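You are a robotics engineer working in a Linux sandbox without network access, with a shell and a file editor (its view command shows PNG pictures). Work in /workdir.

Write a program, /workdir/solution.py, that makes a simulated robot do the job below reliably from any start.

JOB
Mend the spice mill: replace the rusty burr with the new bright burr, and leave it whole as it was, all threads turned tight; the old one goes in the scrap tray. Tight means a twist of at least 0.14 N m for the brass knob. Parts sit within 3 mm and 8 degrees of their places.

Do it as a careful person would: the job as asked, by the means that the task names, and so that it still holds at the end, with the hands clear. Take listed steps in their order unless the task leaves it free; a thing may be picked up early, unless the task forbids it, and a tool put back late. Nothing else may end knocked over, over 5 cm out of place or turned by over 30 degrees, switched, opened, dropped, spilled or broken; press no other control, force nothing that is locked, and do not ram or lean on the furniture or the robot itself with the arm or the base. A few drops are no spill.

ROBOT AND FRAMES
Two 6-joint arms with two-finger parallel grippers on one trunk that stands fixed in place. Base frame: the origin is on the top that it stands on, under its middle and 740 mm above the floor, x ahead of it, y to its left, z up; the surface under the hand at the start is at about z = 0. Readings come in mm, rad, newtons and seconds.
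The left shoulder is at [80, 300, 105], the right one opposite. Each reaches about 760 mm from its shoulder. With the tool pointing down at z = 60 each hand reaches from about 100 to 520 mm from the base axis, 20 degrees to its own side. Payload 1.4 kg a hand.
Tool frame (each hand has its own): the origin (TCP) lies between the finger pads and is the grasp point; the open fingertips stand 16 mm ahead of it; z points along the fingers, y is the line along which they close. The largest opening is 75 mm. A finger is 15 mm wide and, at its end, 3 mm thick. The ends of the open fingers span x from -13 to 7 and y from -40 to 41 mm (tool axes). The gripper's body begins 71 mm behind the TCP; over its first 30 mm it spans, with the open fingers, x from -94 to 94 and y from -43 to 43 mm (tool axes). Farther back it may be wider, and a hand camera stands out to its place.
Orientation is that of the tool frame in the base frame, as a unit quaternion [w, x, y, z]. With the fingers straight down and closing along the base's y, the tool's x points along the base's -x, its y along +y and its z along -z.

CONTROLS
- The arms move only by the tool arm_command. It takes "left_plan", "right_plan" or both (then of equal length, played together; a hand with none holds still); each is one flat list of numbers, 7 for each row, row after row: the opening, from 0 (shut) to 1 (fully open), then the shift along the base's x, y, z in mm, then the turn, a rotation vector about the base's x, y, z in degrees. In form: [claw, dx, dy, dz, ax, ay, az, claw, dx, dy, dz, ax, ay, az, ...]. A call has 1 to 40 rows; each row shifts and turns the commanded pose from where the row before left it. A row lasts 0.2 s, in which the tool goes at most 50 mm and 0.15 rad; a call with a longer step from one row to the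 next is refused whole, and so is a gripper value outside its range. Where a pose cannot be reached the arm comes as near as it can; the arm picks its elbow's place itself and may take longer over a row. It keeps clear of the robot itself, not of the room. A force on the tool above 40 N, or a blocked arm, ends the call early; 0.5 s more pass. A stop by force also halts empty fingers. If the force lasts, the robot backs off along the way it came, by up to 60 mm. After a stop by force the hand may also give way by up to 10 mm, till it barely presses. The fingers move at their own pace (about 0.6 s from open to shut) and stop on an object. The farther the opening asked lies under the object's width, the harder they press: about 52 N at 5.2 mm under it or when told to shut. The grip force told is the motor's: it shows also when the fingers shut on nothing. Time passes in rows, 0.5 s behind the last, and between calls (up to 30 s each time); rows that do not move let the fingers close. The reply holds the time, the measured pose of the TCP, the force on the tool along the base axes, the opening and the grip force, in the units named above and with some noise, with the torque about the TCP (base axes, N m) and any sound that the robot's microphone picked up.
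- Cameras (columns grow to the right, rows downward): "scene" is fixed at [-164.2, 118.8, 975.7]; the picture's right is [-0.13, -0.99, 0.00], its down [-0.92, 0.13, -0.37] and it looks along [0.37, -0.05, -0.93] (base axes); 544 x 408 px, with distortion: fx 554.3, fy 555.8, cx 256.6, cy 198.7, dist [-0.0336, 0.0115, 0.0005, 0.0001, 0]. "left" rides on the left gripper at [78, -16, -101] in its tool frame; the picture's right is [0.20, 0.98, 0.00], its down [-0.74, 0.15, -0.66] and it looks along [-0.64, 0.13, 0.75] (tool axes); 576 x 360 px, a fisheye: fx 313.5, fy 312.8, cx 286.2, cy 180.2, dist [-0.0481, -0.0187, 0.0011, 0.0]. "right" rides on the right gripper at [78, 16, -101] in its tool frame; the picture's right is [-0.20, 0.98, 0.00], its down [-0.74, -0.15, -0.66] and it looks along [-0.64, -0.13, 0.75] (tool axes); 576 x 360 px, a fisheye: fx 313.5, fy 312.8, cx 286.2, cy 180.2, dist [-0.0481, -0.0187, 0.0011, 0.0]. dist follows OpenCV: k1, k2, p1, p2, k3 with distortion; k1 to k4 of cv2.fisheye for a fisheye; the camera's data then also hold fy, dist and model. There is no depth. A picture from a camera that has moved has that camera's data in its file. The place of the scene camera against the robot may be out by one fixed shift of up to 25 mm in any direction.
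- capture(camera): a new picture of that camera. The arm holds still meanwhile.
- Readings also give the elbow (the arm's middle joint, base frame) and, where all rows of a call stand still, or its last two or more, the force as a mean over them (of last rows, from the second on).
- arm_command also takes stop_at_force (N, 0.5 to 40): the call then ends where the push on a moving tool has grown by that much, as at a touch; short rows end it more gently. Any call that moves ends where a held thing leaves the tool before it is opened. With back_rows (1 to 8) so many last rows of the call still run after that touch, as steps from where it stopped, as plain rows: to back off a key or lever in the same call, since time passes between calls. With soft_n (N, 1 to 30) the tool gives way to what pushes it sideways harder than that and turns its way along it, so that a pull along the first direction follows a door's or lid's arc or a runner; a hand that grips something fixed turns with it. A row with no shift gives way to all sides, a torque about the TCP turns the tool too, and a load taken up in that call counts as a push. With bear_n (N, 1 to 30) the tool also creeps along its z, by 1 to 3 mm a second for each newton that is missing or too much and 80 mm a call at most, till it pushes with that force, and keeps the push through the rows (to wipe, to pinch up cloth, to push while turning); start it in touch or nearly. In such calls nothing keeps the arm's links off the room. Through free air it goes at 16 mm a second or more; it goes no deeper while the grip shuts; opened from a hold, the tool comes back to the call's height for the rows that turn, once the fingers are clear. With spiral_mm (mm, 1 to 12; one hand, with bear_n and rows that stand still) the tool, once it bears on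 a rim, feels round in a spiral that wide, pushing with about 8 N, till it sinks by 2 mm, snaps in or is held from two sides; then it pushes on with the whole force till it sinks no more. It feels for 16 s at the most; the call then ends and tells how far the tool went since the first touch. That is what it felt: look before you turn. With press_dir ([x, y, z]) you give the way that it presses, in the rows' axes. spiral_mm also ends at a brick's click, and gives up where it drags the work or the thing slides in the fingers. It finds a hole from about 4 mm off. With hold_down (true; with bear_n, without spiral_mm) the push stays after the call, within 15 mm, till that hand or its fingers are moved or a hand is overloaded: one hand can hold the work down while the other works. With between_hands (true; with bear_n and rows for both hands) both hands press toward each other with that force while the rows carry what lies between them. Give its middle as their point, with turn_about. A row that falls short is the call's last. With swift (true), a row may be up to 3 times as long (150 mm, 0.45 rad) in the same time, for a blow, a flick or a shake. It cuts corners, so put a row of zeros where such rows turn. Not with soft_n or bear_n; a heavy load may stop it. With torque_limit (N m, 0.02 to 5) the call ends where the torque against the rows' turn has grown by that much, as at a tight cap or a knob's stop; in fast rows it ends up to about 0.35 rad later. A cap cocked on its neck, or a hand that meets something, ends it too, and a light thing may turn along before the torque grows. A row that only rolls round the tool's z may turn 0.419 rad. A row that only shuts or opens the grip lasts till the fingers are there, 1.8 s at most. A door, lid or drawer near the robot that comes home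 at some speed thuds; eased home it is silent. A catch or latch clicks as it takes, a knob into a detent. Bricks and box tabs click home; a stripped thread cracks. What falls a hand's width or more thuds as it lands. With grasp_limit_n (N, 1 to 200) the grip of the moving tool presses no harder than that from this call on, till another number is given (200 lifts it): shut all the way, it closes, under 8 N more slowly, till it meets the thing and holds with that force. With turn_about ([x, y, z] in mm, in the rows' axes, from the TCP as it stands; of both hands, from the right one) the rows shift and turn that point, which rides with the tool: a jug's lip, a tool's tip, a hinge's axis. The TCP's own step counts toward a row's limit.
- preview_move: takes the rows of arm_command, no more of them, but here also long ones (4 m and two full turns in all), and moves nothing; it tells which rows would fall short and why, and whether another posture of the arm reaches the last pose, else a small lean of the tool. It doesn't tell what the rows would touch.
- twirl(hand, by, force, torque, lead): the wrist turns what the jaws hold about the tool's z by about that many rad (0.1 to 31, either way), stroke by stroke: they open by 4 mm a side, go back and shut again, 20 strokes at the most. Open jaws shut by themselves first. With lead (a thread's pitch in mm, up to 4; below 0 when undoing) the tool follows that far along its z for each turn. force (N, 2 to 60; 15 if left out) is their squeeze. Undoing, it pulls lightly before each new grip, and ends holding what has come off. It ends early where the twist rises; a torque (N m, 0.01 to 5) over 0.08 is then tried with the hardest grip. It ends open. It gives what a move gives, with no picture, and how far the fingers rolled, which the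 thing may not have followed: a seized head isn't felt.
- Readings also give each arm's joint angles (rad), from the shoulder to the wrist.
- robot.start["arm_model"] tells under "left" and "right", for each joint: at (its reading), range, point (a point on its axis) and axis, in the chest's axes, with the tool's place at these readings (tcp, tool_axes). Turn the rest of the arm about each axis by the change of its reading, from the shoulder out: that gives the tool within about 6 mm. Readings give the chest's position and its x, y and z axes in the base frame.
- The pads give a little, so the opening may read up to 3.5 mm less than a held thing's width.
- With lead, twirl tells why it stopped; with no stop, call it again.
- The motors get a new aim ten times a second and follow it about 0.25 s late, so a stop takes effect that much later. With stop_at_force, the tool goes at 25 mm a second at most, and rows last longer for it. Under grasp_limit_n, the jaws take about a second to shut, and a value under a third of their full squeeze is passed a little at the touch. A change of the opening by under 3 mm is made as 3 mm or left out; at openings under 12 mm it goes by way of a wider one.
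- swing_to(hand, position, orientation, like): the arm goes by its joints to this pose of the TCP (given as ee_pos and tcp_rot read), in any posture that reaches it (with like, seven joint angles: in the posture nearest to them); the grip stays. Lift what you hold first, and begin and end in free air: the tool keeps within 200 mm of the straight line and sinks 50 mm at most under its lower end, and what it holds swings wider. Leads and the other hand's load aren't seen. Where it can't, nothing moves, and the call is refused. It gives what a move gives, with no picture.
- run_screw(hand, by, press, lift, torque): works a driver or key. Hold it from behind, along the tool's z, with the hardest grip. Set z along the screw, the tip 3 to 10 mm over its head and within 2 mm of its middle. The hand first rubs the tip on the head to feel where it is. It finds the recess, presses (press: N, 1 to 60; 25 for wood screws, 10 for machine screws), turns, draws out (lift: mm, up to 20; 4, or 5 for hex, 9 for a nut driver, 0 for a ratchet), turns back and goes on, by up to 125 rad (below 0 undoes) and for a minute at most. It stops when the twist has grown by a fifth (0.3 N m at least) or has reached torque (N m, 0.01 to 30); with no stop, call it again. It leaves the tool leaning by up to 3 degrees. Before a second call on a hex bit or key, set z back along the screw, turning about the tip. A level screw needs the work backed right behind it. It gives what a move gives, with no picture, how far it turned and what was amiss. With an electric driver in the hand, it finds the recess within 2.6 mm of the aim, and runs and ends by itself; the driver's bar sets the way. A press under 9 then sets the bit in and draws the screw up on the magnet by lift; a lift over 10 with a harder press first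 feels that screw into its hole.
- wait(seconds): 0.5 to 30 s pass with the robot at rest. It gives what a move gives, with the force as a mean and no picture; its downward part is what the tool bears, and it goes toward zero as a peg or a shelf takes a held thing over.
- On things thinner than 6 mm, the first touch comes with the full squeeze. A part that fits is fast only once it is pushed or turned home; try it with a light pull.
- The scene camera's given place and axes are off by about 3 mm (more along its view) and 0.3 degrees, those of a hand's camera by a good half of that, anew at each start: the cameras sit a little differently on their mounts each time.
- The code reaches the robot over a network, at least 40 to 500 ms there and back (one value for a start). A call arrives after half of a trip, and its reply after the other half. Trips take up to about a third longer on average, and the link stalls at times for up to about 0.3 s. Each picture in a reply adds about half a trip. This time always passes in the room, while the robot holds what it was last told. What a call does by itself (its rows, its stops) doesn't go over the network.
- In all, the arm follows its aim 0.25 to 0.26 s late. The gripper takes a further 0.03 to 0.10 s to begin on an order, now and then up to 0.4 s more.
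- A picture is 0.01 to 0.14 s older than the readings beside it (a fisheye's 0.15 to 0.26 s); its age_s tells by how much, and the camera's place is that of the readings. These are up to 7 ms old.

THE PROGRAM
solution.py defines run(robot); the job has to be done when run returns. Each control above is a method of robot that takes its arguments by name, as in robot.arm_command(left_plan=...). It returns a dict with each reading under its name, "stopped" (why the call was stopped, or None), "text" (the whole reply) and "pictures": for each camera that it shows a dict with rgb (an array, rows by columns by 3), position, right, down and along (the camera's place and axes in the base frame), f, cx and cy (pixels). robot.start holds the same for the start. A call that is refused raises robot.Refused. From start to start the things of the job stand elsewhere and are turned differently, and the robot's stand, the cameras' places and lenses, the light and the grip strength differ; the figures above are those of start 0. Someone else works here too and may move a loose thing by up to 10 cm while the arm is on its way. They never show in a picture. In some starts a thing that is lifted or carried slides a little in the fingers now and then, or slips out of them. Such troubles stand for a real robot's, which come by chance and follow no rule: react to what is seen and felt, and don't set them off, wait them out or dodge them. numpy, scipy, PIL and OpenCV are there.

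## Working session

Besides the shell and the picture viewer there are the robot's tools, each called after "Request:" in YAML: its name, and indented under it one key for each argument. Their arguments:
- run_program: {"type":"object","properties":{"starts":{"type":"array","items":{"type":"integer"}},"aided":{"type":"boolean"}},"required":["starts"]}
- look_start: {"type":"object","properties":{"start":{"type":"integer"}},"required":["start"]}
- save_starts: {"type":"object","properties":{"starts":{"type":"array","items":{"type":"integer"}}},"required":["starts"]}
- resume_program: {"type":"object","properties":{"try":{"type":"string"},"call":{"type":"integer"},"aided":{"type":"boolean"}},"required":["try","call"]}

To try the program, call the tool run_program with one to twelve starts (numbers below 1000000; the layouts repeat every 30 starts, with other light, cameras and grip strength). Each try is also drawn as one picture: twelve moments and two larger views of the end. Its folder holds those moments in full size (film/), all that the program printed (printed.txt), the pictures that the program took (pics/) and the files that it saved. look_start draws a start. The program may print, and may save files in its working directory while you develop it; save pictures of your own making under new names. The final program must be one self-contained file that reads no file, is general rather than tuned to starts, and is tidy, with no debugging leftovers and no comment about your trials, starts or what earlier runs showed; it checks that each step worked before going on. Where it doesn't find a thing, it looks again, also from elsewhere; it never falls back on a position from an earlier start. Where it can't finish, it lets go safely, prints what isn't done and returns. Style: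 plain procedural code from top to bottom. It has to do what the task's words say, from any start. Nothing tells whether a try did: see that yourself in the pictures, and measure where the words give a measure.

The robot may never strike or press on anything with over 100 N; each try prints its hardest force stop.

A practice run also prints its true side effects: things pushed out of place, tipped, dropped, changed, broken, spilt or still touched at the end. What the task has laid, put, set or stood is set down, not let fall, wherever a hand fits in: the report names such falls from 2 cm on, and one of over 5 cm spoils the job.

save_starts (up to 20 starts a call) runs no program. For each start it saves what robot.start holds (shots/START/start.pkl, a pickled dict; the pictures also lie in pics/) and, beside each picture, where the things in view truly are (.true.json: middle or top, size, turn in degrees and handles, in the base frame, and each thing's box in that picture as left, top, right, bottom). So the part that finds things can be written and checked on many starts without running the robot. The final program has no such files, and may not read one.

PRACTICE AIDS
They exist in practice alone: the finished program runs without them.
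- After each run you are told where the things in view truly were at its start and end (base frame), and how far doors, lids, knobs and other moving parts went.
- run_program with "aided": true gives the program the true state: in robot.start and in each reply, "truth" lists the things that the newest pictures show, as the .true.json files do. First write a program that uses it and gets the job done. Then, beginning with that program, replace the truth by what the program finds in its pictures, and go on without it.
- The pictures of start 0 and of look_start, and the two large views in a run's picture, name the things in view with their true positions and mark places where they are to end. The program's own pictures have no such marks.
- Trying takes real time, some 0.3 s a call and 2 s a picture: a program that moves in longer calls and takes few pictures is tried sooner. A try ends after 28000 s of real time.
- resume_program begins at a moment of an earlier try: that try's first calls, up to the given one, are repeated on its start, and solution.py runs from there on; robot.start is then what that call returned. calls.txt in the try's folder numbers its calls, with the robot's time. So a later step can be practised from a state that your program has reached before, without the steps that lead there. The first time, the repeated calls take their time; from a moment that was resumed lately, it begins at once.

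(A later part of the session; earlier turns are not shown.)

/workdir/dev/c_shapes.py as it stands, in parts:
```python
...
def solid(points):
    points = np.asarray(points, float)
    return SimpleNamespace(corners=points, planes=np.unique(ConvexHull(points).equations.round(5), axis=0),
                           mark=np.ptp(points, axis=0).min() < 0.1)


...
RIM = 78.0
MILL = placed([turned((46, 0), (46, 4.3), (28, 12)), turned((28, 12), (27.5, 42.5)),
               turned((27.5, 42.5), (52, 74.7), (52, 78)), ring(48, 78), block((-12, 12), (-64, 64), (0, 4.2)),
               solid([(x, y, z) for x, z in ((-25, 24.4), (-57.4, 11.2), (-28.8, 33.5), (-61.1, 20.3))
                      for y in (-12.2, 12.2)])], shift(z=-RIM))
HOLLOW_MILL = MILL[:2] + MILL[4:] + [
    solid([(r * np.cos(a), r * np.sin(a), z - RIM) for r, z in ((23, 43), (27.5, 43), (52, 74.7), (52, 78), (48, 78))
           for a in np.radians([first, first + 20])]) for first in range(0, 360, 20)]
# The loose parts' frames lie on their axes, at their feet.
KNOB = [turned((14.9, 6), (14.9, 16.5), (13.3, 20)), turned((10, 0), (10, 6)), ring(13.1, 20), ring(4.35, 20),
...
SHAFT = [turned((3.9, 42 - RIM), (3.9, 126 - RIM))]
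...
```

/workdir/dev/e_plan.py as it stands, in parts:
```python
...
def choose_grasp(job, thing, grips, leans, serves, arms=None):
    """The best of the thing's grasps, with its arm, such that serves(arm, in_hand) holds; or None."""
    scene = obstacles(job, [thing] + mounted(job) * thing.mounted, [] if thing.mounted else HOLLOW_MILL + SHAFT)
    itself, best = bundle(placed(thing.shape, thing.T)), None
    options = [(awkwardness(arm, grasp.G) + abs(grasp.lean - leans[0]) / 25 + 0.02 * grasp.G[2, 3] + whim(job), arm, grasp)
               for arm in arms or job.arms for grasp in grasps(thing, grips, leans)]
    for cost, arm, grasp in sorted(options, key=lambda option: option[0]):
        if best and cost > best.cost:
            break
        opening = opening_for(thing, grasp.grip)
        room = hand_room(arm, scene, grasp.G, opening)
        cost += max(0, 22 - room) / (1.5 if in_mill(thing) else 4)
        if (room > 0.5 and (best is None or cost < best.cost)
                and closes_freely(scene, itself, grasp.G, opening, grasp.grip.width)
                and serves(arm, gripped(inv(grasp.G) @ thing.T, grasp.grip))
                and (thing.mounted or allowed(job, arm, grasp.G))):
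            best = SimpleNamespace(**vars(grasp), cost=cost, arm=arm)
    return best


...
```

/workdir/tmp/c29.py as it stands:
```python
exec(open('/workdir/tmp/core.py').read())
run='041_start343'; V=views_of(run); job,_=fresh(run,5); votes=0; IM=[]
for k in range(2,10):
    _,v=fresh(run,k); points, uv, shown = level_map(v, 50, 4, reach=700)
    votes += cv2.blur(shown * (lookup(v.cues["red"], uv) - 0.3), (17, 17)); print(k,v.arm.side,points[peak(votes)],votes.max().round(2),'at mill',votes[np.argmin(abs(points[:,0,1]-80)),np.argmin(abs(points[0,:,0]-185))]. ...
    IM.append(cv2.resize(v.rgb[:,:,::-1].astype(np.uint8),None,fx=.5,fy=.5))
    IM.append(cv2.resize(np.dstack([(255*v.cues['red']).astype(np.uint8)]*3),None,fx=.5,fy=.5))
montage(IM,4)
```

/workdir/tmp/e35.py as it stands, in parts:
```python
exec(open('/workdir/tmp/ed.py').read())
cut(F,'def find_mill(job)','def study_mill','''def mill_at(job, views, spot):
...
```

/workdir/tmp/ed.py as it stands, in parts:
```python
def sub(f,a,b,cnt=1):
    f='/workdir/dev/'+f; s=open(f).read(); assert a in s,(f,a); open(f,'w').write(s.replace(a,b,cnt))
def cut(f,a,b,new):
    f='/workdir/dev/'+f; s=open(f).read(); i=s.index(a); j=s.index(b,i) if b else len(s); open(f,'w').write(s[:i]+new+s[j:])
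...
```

```bash
cd /workdir; cat dev/g_hand.py
```

```text
# ---------------------------------------------------------------- taking things and setting them down

def lose(thing):
    thing.T, thing.last_seen, thing.mounted = None, apply(thing.T, thing.middle), False


def upright(thing):
    return tilt(thing.T) < 15


def relocate(job, thing, view):
    """Corrects a loose thing's frame by a close picture; tells whether the thing is about where it was noted."""
    near = apply(thing.T, thing.middle)
    T = spot_bore(job, view, near) if thing is job.things.bright and upright(thing) else None
    if T is None:
        T = spot_lying(job, view, thing, near)
    if T is None:
        lose(thing)
    else:
        thing.T = settled(thing, T, apply(T, thing.points)[:, 2].min())
    return T is not None


def in_hand_look(arm, view):
    """Measures how the load sits in the fingers, where it may have slid or swung; tells whether it was seen well."""
    thing = arm.load
    jaws = jaw_frame(thing.in_hand, thing.grip)
    view = SimpleNamespace(**{**vars(view), "camera": inv(jaws) @ arm.mount, "hidden": placed(gripper(arm.gap), inv(jaws))})
    first, pads = inv(jaws) @ gripped(thing.in_hand, thing.grip), apply(inv(jaws), (0, 0, 8))
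    slides = np.array([(x, 0, z) for x in np.arange(-7, 7.1, 1) for z in np.arange(-14, 7.1, 1)])
    strength, starts = edge_strength(view), []
    for swing in range(-30, 31, 3):
        T = shift(*pads) @ frame(rot([0, np.radians(swing), 0])) @ shift(*-pads) @ first
        scores = likeness(view, strength, [(thing.shape, None)], T, slides, view.hidden)
        scores -= 0.002 * (np.linalg.norm(slides, axis=1) + abs(swing) / 2)
        starts.append((scores.max(), shift(*slides[np.argmax(scores)]) @ T))
    starts = [first] + [T for _, T in sorted(starts, key=lambda start: -start[0])[:3]]
    found = max((fit([view], thing.parts, T, (3, 0.4, 3, 0.5, 4, 8), (2, 2, 2, 2)) for T in starts), key=lambda one: one.support)
    if found.support > 0.5:
        thing.in_hand = jaws @ found.T
    return found


def foot(arm):
    """The frame of the thing in the hand."""
    return pose(arm) @ arm.load.in_hand


def holder(job, thing):
    return next((arm for arm in job.arms if arm.load is thing), None)


def close_on(arm, thing, width, force=200):
    set_opening(arm, 0, grasp_limit_n=force)
    if abs(arm.gap - width) > min(18 if in_mill(thing) else 6, 0.7 * width):
        set_opening(arm, width + 20)
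        lose(thing)
        raise Trouble(f"the fingers did not close on the {thing.name}")


def take_hold(arm, thing, grip):
    thing.in_hand, thing.grip, thing.width, arm.load = gripped(inv(pose(arm)) @ thing.T, grip), grip, arm.gap, thing


def confirm(job, thing, view):
    """Brings a thing's place against the hand up to date by a close picture; tells whether it still lies as noted."""
    noted = thing.T
    if near_to(noted[:3, 3], job.mill[:3, 3], 130):
        sight_mill(job, view)
    if thing.mounted or in_mill(thing) or np.mean(visible(view, apply(noted, thing.points), placed(MILL, job.mill))) < 0.3:
        return True
    return relocate(job, thing, view) and abs(tilt(thing.T) - tilt(noted)) < 20


def take(job, thing, planned):
    """Goes to a thing, looks at it once more and grips it; tells whether it still lay as noted."""
    def change(grasp):
        return np.linalg.norm(difference(planned.G, grasp.G) * (1, 1, 1, 50, 50, 50))

    arm = planned.arm
    set_opening(arm, opening_for(thing, planned.grip))
    go(job, arm, backed(planned.G), give=13)
    if not confirm(job, thing, look(arm)):
        return False
    grasp = min(grasps(thing, [planned.grip], [planned.lean]), key=change, default=None)
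    if grasp is None or change(grasp) > 15 or not (thing.mounted or allowed(job, arm, grasp.G)):
        return False
    move(arm, grasp.G @ shift(z=-24), within=1.2)
    if push(arm, [(grasp.G, 0 * UP, 6)]):
        raise Trouble(f"the hand was stopped short of the {thing.name}")
    relax(arm)
    close_on(arm, thing, grasp.grip.width)
    take_hold(arm, thing, grasp.grip)
    return True


def lift(arm, rise, outward=np.zeros(3)):
    """Draws the load up."""
    start = pose(arm)
    for pull in (0.5, 4, 8):
        push(arm, [(shift(*rise * (UP + outward)) @ start, pull * UP, int(rise / 7) + 2)])
        if pose(arm)[2, 3] > start[2, 3] + rise - 7:
            arm.load.mounted = False
            return
    raise Trouble(f"the {arm.load.name} does not come up")


def lower(arm, T):
    """Lowers the load to T, or a little farther, till it rests; gives its height above T."""
    for depth in (1, 6, 11):
        goal = shift(z=-depth) @ T @ inv(arm.load.in_hand)
        push(arm, [(goal, 0 * UP, int(max(pose(arm)[2, 3] - goal[2, 3], 0) / 6) + 3), (goal, -3 * UP, 2)])
        if bearing(arm) > 2.5:
            break
    relax(arm)
    return foot(arm)[2, 3] - T[2, 3]


def let_go(arm):
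    thing = arm.load
    thing.T, arm.load = foot(arm), None
    set_opening(arm, thing.width + 20)
    move(arm, backed(pose(arm)), stride=12, give=30)


def set_down(job, arm, T):
    """Puts the load down at T and looks whether it has stayed there."""
    thing, planned = arm.load, T @ inv(arm.load.in_hand)
    go(job, arm, shift(z=28) @ planned, give=12)
    in_hand_look(arm, look(arm))
    if not above_table(T @ inv(thing.in_hand)):
        T = resting(thing, planned @ thing.in_hand, np.r_[apply(T, thing.middle)[:2], floor_at(job, T[:3, 3])])
    move(arm, shift(z=14) @ T @ inv(thing.in_hand), within=2, give=15)
    if lower(arm, T) > 10:
        lift(arm, 30)
        raise Trouble(f"something is in the way of the {thing.name}")
    let_go(arm)
    thing.T = settled(thing, thing.T, floor_at(job, apply(T, thing.middle)))
    relocate(job, thing, look(arm))


def place_for(job, arm, thing, in_hand, spots, tilts, liked=lambda T: True):
    """A frame on one of spots in which level jaws can put the thing down with about the first of tilts that can be had."""
    attitudes = [frame((tool_pose((0, 0, 0), 0, lean) @ in_hand)[:3, :3]) for lean in range(-56, 61, 2)]
    attitudes = [T for T in attitudes if abs(apply(T, thing.middle * (1, 1, 0))[2]) < 15]
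    for wanted in tilts:
        for attitude in sorted(attitudes, key=lambda T: abs(tilt(T) - wanted))[::2]:
            if abs(tilt(attitude) - wanted) < 17:
                options = places(job, arm, thing, in_hand, spots, attitude)
                first = next(options, None)
                if first is not None:
                    return first if liked(first) else next(filter(liked, islice(options, 0, 160, 4)), first)
    return None


def righting_grasp(job, thing):
    """A grasp by which a fallen thing can be turned a quarter turn toward upright, or None."""
    def rights(arm, in_hand):
        return place_for(job, arm, thing, in_hand, free_spots(job, arm, thing), [90 * (tilt(thing.T) > 130)]) is not None

    return choose_grasp(job, thing, thing.grips, (44, 38, 32, -34, -28), rights)


def park(job, arm):
    """Puts the load down on the table: upright, or else such that it can be righted next."""
    def handy(T):
        thing.T = settled(thing, T, 0)
        return upright(thing) or righting_grasp(job, thing) is not None

    thing, held = arm.load, foot(arm)
    spots = free_spots(job, arm, thing)
    T = place_for(job, arm, thing, thing.in_hand, spots, map(tilt, thing.rests), handy)
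    thing.T = held
    for lean in (0, 20, -20, 40):
        if T is None:
            T = next(places(job, arm, thing, thing.in_hand, spots, tool_pose((0, 0, 0), 0, lean) @ thing.in_hand), None)
    if T is None:
        raise Trouble(f"there is no free place for the {thing.name}")
    set_down(job, arm, T)


def shove(job, thing):
    """Pushes a thing out of a narrow place with the fingertips."""
    planned, noted = choose_shove(job, thing), apply(thing.T, thing.middle)
    if planned is None:
        raise Trouble(f"no hand can get at the {thing.name} where it lies")
    arm = planned.arm
    set_opening(arm, 50)
    go(job, arm, backed(planned.first), give=13)
    if confirm(job, thing, look(arm)) and np.linalg.norm(apply(thing.T, thing.middle) - noted) < 20:
        correction = shift(*apply(thing.T, thing.middle) - noted)
        set_opening(arm, 0, grasp_limit_n=10)
        move(arm, correction @ planned.first @ shift(z=-24), within=2)
        lose(thing)
        thing.last_seen = thing.last_seen + planned.way
        push(arm, [(correction @ planned.first, 0 * UP, 6), (correction @ planned.last, 0 * UP, 16)])
        relax(arm)
        move(arm, backed(pose(arm)), stride=12, give=30)


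def rearrange(job, thing):
    """Turns a fallen thing toward upright; where no hand can do that, moves it to a better place."""
    leans, crank = (0, 15, -15, 30, -30, 44), job.things.crank
    grasp = None if upright(thing) or in_mill(thing) else righting_grasp(job, thing)
    for grips in (thing.grips, thing.spare_grips):
        grasp = grasp or choose_grasp(job, thing, grips, leans, lambda *_: True)
    if grasp is None and crank.mounted and near_to(thing.T[:3, 3], job.mill[:3, 3], 130):
        take_off_crank(job)
    elif grasp is None:
        shove(job, thing)
    elif take(job, thing, grasp):
        threaded = near_to(thing.T[:3, 3], job.mill[:3, 3], 10) and tilt(thing.T) < 60
        outward = unit((apply(thing.T, thing.middle) - job.mill[:3, 3]) * (1, 1, 0))
        lift(grasp.arm, 40 if in_mill(thing) else 25, 0.45 * outward * (in_mill(thing) and not threaded))
        park(job, grasp.arm)


def fetch(job, thing, leans, serves, arms=None, lying=False):
    """Takes a thing such that serves(arm, in_hand) holds, after righting it unless it may be lying; gives the arm."""
    for _ in range(12):
        if thing.T is None:
            find(job, thing)
        grasp = choose_grasp(job, thing, thing.grips, leans, serves, arms) if (lying or upright(thing)) and not in_mill(thing) else None
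        if grasp is None:
            rearrange(job, thing)
        elif take(job, thing, grasp):
            return grasp.arm
        else:
            job.failures += 1
    raise Trouble(f"the {thing.name} cannot be taken up")
```

```bash
cd /workdir; cat dev/h_job.py; cat tmp/c14.py; ps -o etime,cmd -p 12584
```

```text
# ---------------------------------------------------------------- the knob and its thread

PITCH, STROKE, THREAD_START = 1.25, 100.0, 122.0
KNOB_GRIP = 21.5
KNOB_IN_HAND = inv(tool_pose((0, 0, KNOB_GRIP), 0))
OFFSETS = [(0, 0), (0, 0), (-2, 0), (2, 0), (0, 2.2), (0, -2.2), (-3.8, 0), (3.8, 0)]


def turning(job, in_hand, z, first, last, pitch=0.0):
    """Tool frames that turn a thing about the mill's axis from yaw first to yaw last."""
    yaws = np.linspace(first, last, int(abs(last - first) / 7.5) + 2)[1:]
    return [on_mill(job, z + pitch * (yaw - first) / 360, yaw) @ inv(in_hand) for yaw in yaws]


def hand_yaw(job, arm):
    ahead = facing(arm, job.mill[:3, 3])
    return ahead + wrap(heading(-pose(arm)[:3, 0]) - ahead)


def aside(G, offset):
    """The tool frame G, shifted level by offset: (ahead, left) as the hand's camera looks."""
    return shift(*apply(spin(heading(np.cross(G[:3, 1], UP))), (*offset, 0))) @ G


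def take_aim(job, arm):
    """One picture from above the mill tells both how the load sits in the fingers and where the mill is."""
    view = look(arm)
    in_hand_look(arm, view)
    sight_mill(job, view)


def regrip(job, arm, yaw, force):
    """Turns the open fingers round the knob to yaw and shuts them on it."""
    knob = job.things.knob
    if abs(hand_yaw(job, arm) - yaw) > 20:
        follow(arm, trace(arm, turning(job, KNOB_IN_HAND, knob.T[2, 3], hand_yaw(job, arm), yaw)))
    move(arm, on_mill(job, knob.T[2, 3], yaw) @ inv(KNOB_IN_HAND), within=1.5, stride=10)
    close_on(arm, knob, 30, force)


def reach_knob(job, arm, yaw):
    knob = job.things.knob
    set_opening(arm, 44)
    go(job, arm, on_mill(job, knob.T[2, 3] + 32, yaw) @ inv(KNOB_IN_HAND), give=20)
    sight_mill(job, look(arm))
    move(arm, on_mill(job, knob.T[2, 3] + 6, yaw) @ inv(KNOB_IN_HAND), stride=10, give=12)
    sight_knob(job, arm)


def sight_knob(job, arm):
    """Corrects the hand's place by a close picture of the knob on the shaft."""
    knob, view = job.things.knob, look(arm)
    found = fit([view], knob.parts, slide(view, knob.parts, knob.T, 16, view.hidden)[0], (3, 3, 3, 3, 3, 1), (8, 6, 4, 2, 2))
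    if found.support < 0.55:
        lose(knob)
        raise Trouble("the knob is not seen on the shaft")
    arm.trim = arm.trim + apply(knob.T, (0, 0, 14)) - apply(found.T, (0, 0, 14))


def comes_up(job, arm):
    """Pulls at the knob; tells whether it comes along."""
    start = pose(arm)
    for rise, least in ((13, 3), (19, 11)):
        if arm.gap > 22:
            push(arm, [(shift(z=rise) @ start, 2.5 * UP, 5)])
        if arm.gap <= 22:
            lose(job.things.knob)
            raise Trouble("the knob slipped out of the fingers")
        if pose(arm)[2, 3] - start[2, 3] < least:
            relax(arm)
            return False
    return True


def unscrew_knob(job):
    knob, arm = job.things.knob, nearest_arm(job)
    ahead = facing(arm, job.mill[:3, 3])
    if knob.mounted:
        reach_knob(job, arm, ahead - STROKE)
        for _ in range(20):
            regrip(job, arm, ahead - STROKE, 200)
            z = knob.T[2, 3]
            push(arm, [(T, 1.0 * UP, 1) for T in turning(job, KNOB_IN_HAND, z, ahead - STROKE, ahead + STROKE, PITCH)])
            knob.T = on_mill(job, min(z + PITCH * STROKE / 180, THREAD_START))
            if comes_up(job, arm):
                knob.T, knob.mounted = pose(arm) @ KNOB_IN_HAND, False
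                take_hold(arm, knob, knob.grips[0])
                break
            set_opening(arm, 44)
        else:
            raise Trouble("the knob does not come off")
    if holder(job, knob):
        park(job, holder(job, knob))


def start_thread(job, arm):
    """Sets the held knob on the shaft and turns it till the thread holds it."""
    knob, ahead = arm.load, facing(arm, job.mill[:3, 3])
    first, last = ahead + STROKE, ahead - STROKE
    for offset in OFFSETS:
        go(job, arm, on_mill(job, 145, first) @ inv(KNOB_IN_HAND), give=20)
        take_aim(job, arm)
        if knob.in_hand[2, 2] > -0.99:
            break
        level = frame(KNOB_IN_HAND[:3, :3], knob.in_hand[:3, 3])
        above = on_mill(job, SHAFT_TIP + 5, first) @ inv(level)
        beside = aside(above, offset) @ inv(above)
        move(arm, beside @ above, within=0.8)
        touch = shift(z=-5.5) @ beside @ above
        push(arm, [(touch, -3 * UP, 5), (touch, -3 * UP, 2)])
        push(arm, [(beside @ T, -3 * UP, 1) for T in turning(job, level, foot(arm)[2, 3], first, last, PITCH)])
        relax(arm)
        if not comes_up(job, arm):
            knob.T, knob.mounted, arm.load = on_mill(job, THREAD_START - 0.7), True, None
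            set_opening(arm, 44)
            return sight_knob(job, arm)
        follow(arm, trace(arm, turning(job, level, SHAFT_TIP + 12, last, first), give=20))
    park(job, arm)
    raise Trouble("the knob does not catch its thread")


def tighten(job, arm):
    """Turns the knob on in small steps; tells whether the twist has grown to well above what is asked."""
    regrip(job, arm, facing(arm, job.mill[:3, 3]) + 60, 200)
    twists = []
    while len(twists) < 24 and not (len(twists) > 2 and min(twists[-2:]) > 0.42):
        send(arm, [[0, 0, 0, 0, 0, 0, -1.25]] * 2 + still(arm, 2))
        twists.append(arm.twist)
    set_opening(arm, 44)
    return len(twists) < 24 or max(twists) > 0.5


def fit_knob(job):
    knob, arm = job.things.knob, nearest_arm(job)
    ahead = facing(arm, job.mill[:3, 3])
    if knob.mounted and knob.T[2, 3] > THREAD_START - 2:
        unscrew_knob(job)
    if knob.mounted:
        reach_knob(job, arm, ahead + STROKE)
    else:
        fetch(job, knob, (0,), lambda *_: True, [arm])
        lift(arm, 25)
        if not seated(job.things.crank):
            park(job, arm)
            return [fit_crank, fit_knob]
        start_thread(job, arm)
    for _ in range(24):
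        regrip(job, arm, ahead + STROKE, 10)
        z = knob.T[2, 3]
        frames = turning(job, KNOB_IN_HAND, z, ahead + STROKE, ahead - STROKE, PITCH)
        stopped = push(arm, [(T, 0 * UP, 1) for T in frames], torque_limit=0.15)
        relax(arm)
        set_opening(arm, 44)
        knob.T = on_mill(job, max(z - PITCH * (ahead + STROKE - hand_yaw(job, arm)) / 360, KNOB_SEAT))
        if (stopped and z < KNOB_SEAT + 3 or z <= KNOB_SEAT) and tighten(job, arm):
            knob.T, job.tight = on_mill(job, KNOB_SEAT), True
            return move(arm, backed(pose(arm)), stride=12, give=40)
    raise Trouble("the knob does not get tight")


# ---------------------------------------------------------------- crank and burrs

def by_the_eye(job, yaw):
    """The test for a grasp by which the crank, pointing along yaw, can be moved along the shaft."""
    return lambda arm, in_hand: (np.linalg.norm(in_hand[:3, 3]) < 30
                                 and can_lift(job, arm, in_hand, yaw, CRANK_SEAT, SHAFT_TIP + 16))


def take_off_crank(job):
    crank = job.things.crank
    if crank.mounted:
        find_on_shaft(job, crank)
        if not crank.mounted:
            raise Trouble("the crank is not seen on the mill")
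        arm = fetch(job, crank, (0, 10, 20, 30), by_the_eye(job, heading(crank.T[:3, 0])))
        lift(arm, max(SHAFT_TIP + 14 - foot(arm)[2, 3], 25))
        park(job, arm)


def scrapped(job):
    rusty = job.things.rusty
    return rusty.T is not None and floor_at(job, apply(rusty.T, rusty.middle)) > 0


def scrap_rusty_burr(job):
    rusty = job.things.rusty

    def place(arm, in_hand):
        spots = [(abs(x) / 20, apply(job.tray, (x, 0, TRAY_FLOOR))) for x in (0, -18, 18)]
        return place_for(job, arm, rusty, in_hand, spots, [tilt(rest) for rest in rusty.rests])

    def serves(arm, in_hand):
        free = not rusty.mounted or can_lift(job, arm, in_hand, heading(rusty.T[:3, 0]), BURR_SEAT, SHAFT_TIP + 18)
        return free and place(arm, in_hand) is not None

    if scrapped(job) and (job.laid or job.failures > 3):
        return
    job.laid = False
    find_tray(job)
    arm = fetch(job, rusty, (20, 15, 25, 30, 35) if upright(rusty) else (0, 15, 30), serves, lying=True)
    lift(arm, SHAFT_TIP + 16 - foot(arm)[2, 3] if rusty.mounted else 25)
    T = place(arm, rusty.in_hand)
    if T is None:
        raise Trouble("the hand cannot get to the tray")
    set_down(job, arm, T)
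    job.laid = True
    if not scrapped(job):
        raise Trouble("the rusty burr is not seen in the tray")


def thread_burr(job, arm, yaw):
    """Brings the held burr over the tip of the shaft; gives the tool's frame for the burr's seat."""
    burr = arm.load
    for offset in OFFSETS:
        hover = on_mill(job, SHAFT_TIP + 20, yaw) @ inv(burr.in_hand) @ shift(24, 0, -10)
        if offset is OFFSETS[0]:
            go(job, arm, hover, give=15)
        else:
            move(arm, hover, give=15)
        take_aim(job, arm)
        tip = aside(on_mill(job, SHAFT_TIP, yaw) @ inv(burr.in_hand), offset)
        move(arm, shift(z=14) @ tip, within=3)
        move(arm, shift(z=6) @ tip, within=0.7)
        push(arm, [(shift(z=-4) @ tip, -1 * UP, 5), (shift(z=-7) @ tip, -2 * UP, 3)])
        if foot(arm)[2, 3] < SHAFT_TIP - 6:
            burr.mounted = True
            return shift(z=BURR_SEAT - SHAFT_TIP) @ tip
        move(arm, shift(z=12) @ tip)
    raise Trouble("the bright burr does not go onto the shaft")


def seat_burr(arm, G):
    """Slides the burr down the shaft to the tool's frame G, and stirs it where it catches on the way."""
    push(arm, [(shift(z=14) @ G, -1 * UP, int(abs(pose(arm)[2, 3] - G[2, 3]) / 7) + 1), (G, -1 * UP, 7)])
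    for radius in (2, 4, 6):
        height = pose(arm)[2, 3] - G[2, 3]
        if height > 4:
            circle = [shift(radius * np.cos(a), radius * np.sin(a), height - 2) @ G for a in np.arange(14) * np.pi / 6]
            push(arm, [(T, -1.5 * UP, 1) for T in circle] + [(G, -1 * UP, 5)])
    push(arm, [(G, -3 * UP, 3)])
    relax(arm)


def fit_burr(job):
    burr = job.things.bright

    def yaws(arm, in_hand):
        return [yaw for yaw in job.crank_yaw + np.arange(0, 360, 90) if can_lift(job, arm, in_hand, yaw, BURR_SEAT, SHAFT_TIP + 20)]

    if seated(burr):
        return
    arm = fetch(job, burr, (18, 12, 24, 30, 36), lambda arm, in_hand: yaws(arm, in_hand) and in_hand[2, 2] < -0.7)
    if burr.mounted:
        G = on_mill(job, BURR_SEAT, heading(burr.T[:3, 0])) @ inv(burr.in_hand)
    else:
        lift(arm, 25)
        yaw = min(yaws(arm, burr.in_hand) or [job.crank_yaw],
                  key=lambda yaw: awkwardness(arm, on_mill(job, 0, yaw) @ inv(burr.in_hand)))
        G = thread_burr(job, arm, yaw)
    seat_burr(arm, G)
    let_go(arm)
    find_on_shaft(job, burr)
    if not seated(burr):
        raise Trouble("the bright burr is not seen in its seat")


def fit_crank(job):
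    """Dips one corner of the crank's eye beside the burr's square, draws it against the square and levels it."""
    crank, burr = job.things.crank, job.things.bright
    if seated(crank):
        return
    take_off_crank(job)
    square_at = job.crank_yaw + wrap(heading(burr.T[:3, 0]) - job.crank_yaw, 90)
    arm = fetch(job, crank, (0, 10, 20, 30), by_the_eye(job, square_at))
    lift(arm, 25)
    sx, sy = np.where(apply(inv(on_mill(job, 0, square_at)), arm.points[0])[:2] > 0, 1, -1)

    def at(z, yaw, out=0.0, dip=0.0):
        return on_mill(job, z, yaw) @ frame(rot(np.radians([-sy * dip, sx * dip, 0])), (sx * out, sy * out, 0)) @ inv(crank.in_hand)

    for yaw in square_at + np.array([0, 0, 3, -3, 6, -6]):
        go(job, arm, at(SHAFT_TIP + 22, yaw), give=15)
        take_aim(job, arm)
        move(arm, at(SHAFT_TIP + 7, yaw, 0.5, 8), within=1.2, give=12)
        push(arm, [(at(119, yaw, 0.5, 8), -1 * UP, 5)])
        if foot(arm)[2, 3] < SHAFT_TIP - 3:
            inward = spin(yaw)[:3, :3] @ unit(np.array([-sx, -sy, 0]))
            push(arm, [(at(118, yaw, 3.5, 8), -1.5 * inward, 4), (at(113.5, yaw, 3.5, 8), -1.5 * inward - 3 * UP, 4),
                       (at(113.5, yaw, 2.5, 8), -4 * UP, 2), (at(112, yaw, -1.2, 8), 5 * inward - 4 * UP, 8),
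                       (at(107, yaw, -1, 4), 3 * inward - 5 * UP, 6), (at(CRANK_SEAT, yaw), -6 * UP, 6)])
            if foot(arm)[2, 3] < CRANK_SEAT + 4:
                break
        push(arm, [(at(SHAFT_TIP + 10, yaw), 0 * UP, 6)])
    else:
        park(job, arm)
        find_on_shaft(job, burr)
        raise Trouble("the crank does not go onto the burr's square")
    z, crank.mounted = foot(arm)[2, 3], True
    push(arm, [(T, -3 * UP, 2) for T in turning(job, crank.in_hand, z, yaw, job.crank_yaw)])
    relax(arm)
    let_go(arm)
    find_on_shaft(job, crank)
    if not seated(crank):
        raise Trouble("the crank is not seen in its seat")


def turn_crank(job, turn):
    """Takes the handle between the open fingers and leads the crank round by turn degrees."""
    crank, arm = job.things.crank, nearest_arm(job)
    first = heading(crank.T[:3, 0])
    forks = [inv(tool_pose((70, 0, 36), yaw)) for yaw in (0, 180)]
    fork = min(forks, key=lambda in_hand: awkwardness(arm, on_mill(job, 0, first + turn / 2) @ inv(in_hand)))
    set_opening(arm, 45)
    go(job, arm, backed(crank.T @ inv(fork)), give=25)
    move(arm, crank.T @ inv(fork), within=2.5, stride=10, give=15)
    set_opening(arm, 25)
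    push(arm, [(T, 0 * UP, 2) for T in turning(job, fork, CRANK_SEAT, first, first + turn)])
    set_opening(arm, 45)
    move(arm, backed(pose(arm)), stride=12, give=30)


# ---------------------------------------------------------------- the job

def new_job(robot):
    return SimpleNamespace(robot=robot, arms=[new_arm(robot, side) for side in ("left", "right")], things=new_things(),
                           mill=None, tray=None, crank_yaw=None, tight=False, laid=False, sightings=[], unknown=[],
                           background=[leaning([(NEAR_SIDE, -900), (NEAR_SIDE, 900)])], failures=0, random=np.random.default_rng(0))


def wake_up(job):
    for arm in job.arms:
        wake(arm)


def survey(job):
    views = find_mill(job) + study_mill(job)
    find_tray(job, views)
    map_background(job, views)
    find(job, job.things.bright, views)


def inspect_mill(job):
    """Checks that crank and knob sit as they did, and turns the crank back if it has been turned."""
    crank, knob = job.things.crank, job.things.knob
    for _ in range(6):
        views = find_on_shaft(job, crank)
        T = spot_on_shaft(job, knob, views[-2:])
        if not crank.mounted or T is None:
            raise Trouble("crank and knob are not seen on the mill")
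        if T[2, 3] > KNOB_SEAT + 3.5:
            knob.T, job.tight = T, False
            return [unscrew_knob, fit_crank, fit_knob, inspect_mill]
        turn = wrap(job.crank_yaw - heading(crank.T[:3, 0]))
        if abs(turn) < 5:
            return []
        turn_crank(job, np.clip(turn, -60, 60))
    raise Trouble("the crank does not point as it did")


def inspect_tray(job):
    find_tray(job)
    lose(job.things.rusty)
    find(job, job.things.rusty)
    return [] if scrapped(job) else [scrap_rusty_burr, inspect_tray]


def put_in_order(job):
    """After a mishap: both hands are empty and at rest."""
    for arm in job.arms:
        if not arm.resting:
            relax(arm)
            if arm.load is None:
                set_opening(arm, np.clip(arm.gap, 50, FULL_GAP))
            else:
                if arm.load.mounted:
                    lift(arm, SHAFT_TIP + 16 - foot(arm)[2, 3])
                park(job, arm)
            rest(job, arm)


def gather(job):
    """Finds the parts that have been lost, and takes out what has fallen into the mill."""
    for _ in range(8):
        for thing in lost(job):
            find(job, thing)
        fallen = [thing for thing in vars(job.things).values() if in_mill(thing)]
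        if not fallen:
            return
        rearrange(job, max(fallen, key=lambda thing: thing.T[2, 3]))
    raise Trouble(f"the {fallen[0].name} cannot be taken out of the mill")


def attempt(job, step):
    """Does a step, trying again after mishaps; gives the steps that it calls for next, or None if it cannot be done."""
    for job.failures in range(8):
        try:
            if job.failures:
                put_in_order(job)
            if step not in (wake_up, survey, withdraw):
                gather(job)
            return step(job) or []
        except (Trouble, job.robot.Refused) as trouble:
            print(f"{step.__name__}: {trouble}")
    return None


def withdraw(job):
    for arm in job.arms:
        if arm.load:
            park(job, arm)
        if not arm.resting:
            rest(job, arm)


def run(robot):
    job = new_job(robot)
    steps = [wake_up, survey, unscrew_knob, take_off_crank, scrap_rusty_burr, fit_burr, fit_crank, fit_knob,
             inspect_mill, inspect_tray]
    for _ in range(20):
        more = attempt(job, steps[0]) if steps else None
        if more is None:
            break
        steps = more + steps[1:]
    attempt(job, withdraw)
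    print("Not done: " + ", ".join(step.__name__ for step in steps) if steps else "The mill is mended.")


# statistics of spot_lying in search mode
exec(open('/workdir/tmp/core.py').read())
from multiprocessing import Pool
CONVINCING=0.3
def one(a):
    run,k,name=a
    try: job,v=fresh(run,k)
    except Exception: return None
    if job.mill is None or job.tray is None or v.arm.load is not None: return None
    if name=='tray':
        t=true_of(v,'tray'); T=spot_tray(job,v); pts=scatter(TRAY); mid=(0,0,13)
    else:
        th=getattr(job.things,name); t=true_of(v,name); th.T=None; th.mounted=False; pts=th.points; mid=th.middle
        if t is None or t['centre'][2]>50: return None
        T=spot_lying(job,v,th,None)
    if t is None: return None
    known=placed(MILL+SHAFT,job.mill)+TRUNK
    vis=np.mean(visible(v,t['centre']+np.array([[0,0,0],[25,0,0],[-25,0,0],[0,25,0],[0,-25,0.]]),known))*(np.linalg.norm(v.camera[:3,3]-t['centre'])<350)
    if T is None: return run,k,name,None,0,vis
    return run,k,name,np.linalg.norm(apply(T,mid)-t['centre'])<32 and (name=='tray' or abs(tilt(T)-t['tilt'])<20),job.score,vis,apply(T,mid).round(),round(tilt(T)),t['centre'],t['tilt']
if __name__=='__main__':
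    rng=np.random.default_rng(0); jobs=[]
    for d in sorted(glob.glob('runs/029_*')+glob.glob('runs/031_*')+glob.glob('runs/037_*38')+glob.glob('runs/041_*')):
        run=d.split('/')[1]; V=views_of(run)
        for name in sys.argv[2:]:
            ks=[k for k in range(14,len(V))]; jobs+=[(run,int(k),name) for k in rng.choice(ks,min(len(ks),int(sys.argv[1])*(1+len(ks)//60)),replace=False)]
    R=[r for r in Pool(2).map(one,jobs,4) if r]; pickle.dump(R,open('tmp/c14.pkl','wb'))
    for name in sys.argv[2:]:
        S=[r for r in R if r[2]==name]; print(name,len(S),'none',sum(r[3] is None for r in S),'none though visible',[(r[0],r[1]) for r in S if r[3] is None and r[5]==1][:8])
        G=[r for r in S if r[3]]; print(' true',len(G),'score',np.percentile([r[4] for r in G] or [0],[0,5,10,25,50]).round(2))
        Fa=sorted([r for r in S if r[3] is not None and not r[3]],key=lambda r:-r[4]); print(' false',len(Fa),np.array([r[4] for r in Fa[:20]]))
        for r in Fa[:5]: print('  false',r[0],r[1],round(r[4],2),*r[5:])
    ELAPSED CMD
```

```bash
cd /workdir; cat tmp/ed.py; cat tmp/c22.py; cat tmp/core.py; cat mk.sh mkfinal.sh tmp/inj.sh; cat tmp/plans.json
```

```text
def sub(f,a,b,cnt=1):
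    f='/workdir/dev/'+f; s=open(f).read(); assert a in s,(f,a); open(f,'w').write(s.replace(a,b,cnt))
def cut(f,a,b,new):
    f='/workdir/dev/'+f; s=open(f).read(); i=s.index(a); j=s.index(b,i) if b else len(s); open(f,'w').write(s[:i]+new+s[j:])
A,B,C,D,E,F,G,H='a_geom.py b_arm.py c_shapes.py d_vision.py e_plan.py f_find.py g_hand.py h_job.py'.split()
exec(open('/workdir/tmp/core.py').read())
allowed=lambda *a:True
for run,k in [('041_start332',42),('041_start335',41),('041_start336',19),('041_start330',19)]:
    job,v=fresh(run,k); th=job.things.knob; th.T=pickle.load(open(f'/workdir/tmp/T_{run}.pkl','rb')); job.unknown=[]
    P=apply(inv(job.mill),apply(th.T,np.vstack([p.corners for p in th.shape]))); r=np.hypot(P[:,0],P[:,1]); z=P[:,2]+78
    k=np.argmax(r-(23+(z-43)*25/35)); print('wall pen',(r-(23+(z-43)*25/35)).max().round(1),r[k].round(1),z[k].round(1),end=' ')
    g=choose_grasp(job,th,th.grips,(0,15,-15,30,-30,44),lambda *_:True); print(run,fmt(g), g and (apply(inv(g.G),apply(th.T,(0,0,12))).round(),wrap(heading(-g.G[:3,0])-heading(th.T[:3,3]-job.mill[:3,3])).round()))
import glob, pickle, os, sys
_src=''.join(open(f).read() for f in sorted(glob.glob('/workdir/dev/[a-h]_*.py')))+open('/workdir/dev/harness.py').read().replace("open('dbg.txt','w')","open('/dev/null','w')").replace("for _n in '","for _n in [] and '").replace("look=look","look=look")
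exec(_src)
def fake(start): return SimpleNamespace(start=start)
def load_view(run,k):
    """(job, view) as they were when view k was taken"""
    V=pickle.load(open(f'/workdir/runs/{run}/views.pkl','rb')); v=V[k]
    job=restore(None,run,view=k); arm=job.arms[v['side']=='right']
    view=new_view(v['pic'],v['tool']@v['mount'],placed(gripper(v['gap']),v['tool'])); view.arm,view.q,view.tool,view.truth=arm,v['q'],v['tool'],v['truth']
    return job,view
def calls(run): return pickle.load(open(f'/workdir/runs/{run}/log.pkl','rb'))[1]
def montage(ims,cols,name='/workdir/tmp/m.png'):
    ims=list(ims)
    while len(ims)%cols: ims.append(np.zeros_like(ims[0]))
    cv2.imwrite(name,np.vstack([np.hstack(ims[i:i+cols]) for i in range(0,len(ims),cols)]))
def fresh(run,k):
    job,view=load_view(run,k); job.failures=0; job.random=np.random.default_rng(0); return job,view
def views_of(run): return pickle.load(open(f'/workdir/runs/{run}/views.pkl','rb'))
def true_of(view,name):
    t=[x for n,x in view.truth.items() if name.split()[0] in n]; return t[0] if t else None
#!/bin/sh
cat dev/[a-h]_*.py dev/harness.py $1 > solution.py
#!/bin/sh
cat dev/[a-h]_*.py | grep -v '^ *job\.score' | python3 -c "import sys; sys.stdout.write(sys.stdin.read().rstrip()+'\n')" > solution.py
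#!/bin/sh
rm -rf /workdir/tmp/claims; mkdir /workdir/tmp/claims; cd /workdir; ./mk.sh dev/ex18.py
[[["knob","off",0,0,0]],
 [["knob","off",-18,12,5]],
 [["knob","off",10,22,10]],
 [["crank","mid",0,0,0,14]],
 [["crank","off",0,0,0]],
 [["crank","off",-12,20,8]],
 [["rusty","off",0,0,0]],
 [["rusty","off",-10,18,6]],
 [["bright","on",0,0,0]],
 [["crank","on",0,0,0]],
 [["knob","on",0,0,0]],
 [["knob","on",-20,8,0]]]
```

```bash
cd /workdir; cat > tmp/e40.py <<'EOF'
exec(open('/workdir/tmp/ed.py').read())
cut(C,"HOLLOW_MILL = MILL[:2]","# The loose parts' frames",'''# The same with an open hopper: as it is seen, and as it counts for the fingers, which may graze its wall.
HOLLOW_MILL, GRAZED_MILL = (MILL[:2] + MILL[4:] + [
    solid([(r * np.cos(a), r * np.sin(a), z - RIM) for a in np.radians([first, first + 20])
           for r, z in ((27.5 - wall, 43), (27.5, 43), (52, 74.7), (52, 78), (52 - wall, 78))])
    for first in range(0, 360, 20)] for wall in (4.2, 0.5))
''')
sub(E,"[] if thing.mounted else HOLLOW_MILL + SHAFT)","[] if thing.mounted else GRAZED_MILL + SHAFT)")
EOF
python3 tmp/e40.py; python3 tmp/c22.py; python3 tmp/c29.py; cat tmp/c14.out
```

```text
wall pen 0.7 39.7 65.5 041_start332 left c15.2 [210  28  83] [-8.9 -0. ] (array([ 0.,  0., 10.]), np.float64(-167.0))
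wall pen 3.5 34.4 54.1 041_start335 left c17.6 [268 130  74] [-12.  44.] (array([ 0.,  0., 10.]), np.float64(0.0))
wall pen -0.4 39.4 66.6 041_start336 left c15.1 [209 137  83] [-35.7  15. ] (array([ 0.,  0., 10.]), np.float64(153.0))
wall pen -2.4 38.0 67.5 041_start330 left c13.7 [115 101  86] [-37.5  15. ] (array([ 0.,  0., 10.]), np.float64(179.0))
2 left [164  80  50] 0.55 at mill 0.42
3 left [468 -20  50] 1.01 at mill 0.76
4 right [464 -20  50] 1.5 at mill 1.15
5 right [468 -24  50] 1.95 at mill 1.54
6 left [464 -20  50] 2.4 at mill 1.96
7 left [464 -20  50] 2.87 at mill 2.17
8 right [464 -20  50] 2.87 at mill 2.37
9 right [464 -20  50] 2.87 at mill 2.64
```

```bash
cd /workdir; for i in $(seq 56); do pgrep -f c14.py >/dev/null || break; sleep 10; done; cat tmp/c14.out
```

```text
knob 73 none 43 none though visible []
 true 27 score [0.77 0.81 0.82 0.83 0.86]
 false 3 [0.81 0.56 0.39]
  false 041_start327 69 0.81 1.0 [326. 174.  14.] 45 [331.0, 176.0, 10.0] 0
  false 041_start333 20 0.56 0.0 [509.  67.  14.] 46 [273.0, 196.0, 10.0] 0
  false 031_start38 22 0.39 0.0 [318. 131.  10.] 179 [299.0, 157.0, 10.0] 0
crank 45 none 28 none though visible []
 true 13 score [0.59 0.72 0.81 0.84 0.85]
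 false 4 [0.54 0.47 0.4  0.36]
  false 041_start326 123 0.54 1.0 [ 199. -185.   12.] 142 [206.0, -185.0, 19.0] 80
  false 031_start39 33 0.47 0.8 [274. 243.   9.] 142 [289.0, 241.0, 21.0] 0
  false 041_start327 124 0.4 0.8 [208. 220.   6.] 159 [207.0, 224.0, 21.0] 0
  false 029_start21 36 0.36 0.0 [297. 246.  13.] 91 [338.0, 290.0, 21.0] 0
rusty 70 none 37 none though visible []
 true 27 score [0.64 0.66 0.67 0.69 0.7 ]
 false 6 [0.57 0.46 0.43 0.41 0.39 0.37]
  false 031_start27 38 0.57 0.8 [193. -77.  20.] 96 [210.0, -31.0, 40.0] 0
  false 031_start39 36 0.46 0.0 [ 175. -105.   19.] 95 [183.0, -111.0, 40.0] 0
  false 037_start38 50 0.43 1.0 [ 193. -152.   15.] 99 [193.0, -122.0, 40.0] 0
  false 031_start33 35 0.41 0.2 [ 206. -151.   19.] 96 [191.0, -103.0, 40.0] 0
  false 041_start329 142 0.39 0.0 [ 228. -129.   18.] 96 [241.0, -166.0, 40.0] 0
bright 49 none 0 none though visible []
 true 13 score [0.45 0.54 0.6  0.63 0.64]
 false 36 [0.58 0.56 0.53 0.53 0.53 0.52 0.52 0.5  0.49 0.49 0.49 0.48 0.48 0.48 0.47 0.47 0.47 0.47 0.46 0.46]
  false 031_start33 17 0.58 0.0 [405. 120.  14.] 97 [152.0, 142.0, 36.0] 0
  false 041_start343 47 0.56 0.0 [372. 272.  12.] 98 [289.0, 57.0, 36.0] 0
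  false 029_start21 25 0.53 0.0 [389. 195.  16.] 95 [121.0, 53.0, 36.0] 0
  false 041_start340 24 0.53 0.0 [ 390. -147.   13.] 98 [245.0, 328.0, 36.0] 0
  false 041_start343 41 0.53 0.0 [194. -82.  21.] 95 [289.0, 57.0, 36.0] 0
tray 104 none 22 none though visible []
 true 68 score [0.48 0.55 0.58 0.62 0.66]
 false 14 [0.49 0.45 0.44 0.43 0.41 0.4  0.38 0.38 0.35 0.35 0.33 0.33 0.32 0.32]
  false 041_start329 112 0.49 0.0 [558. -18.  13.] 0 [240.0, -170.0, 13.0] 0
  false 041_start340 48 0.45 0.0 [225. -69.  13.] 0 [190.0, -70.0, 13.0] 0
  false 041_start329 102 0.44 0.0 [556. -17.  13.] 0 [240.0, -170.0, 13.0] 0
  false 029_start24 39 0.43 1.0 [ 356. -171.   13.] 0 [285.0, -91.0, 13.0] 0
  false 029_start19 28 0.41 0.0 [ 207. -128.   13.] 0 [240.0, -120.0, 13.0] 0
```

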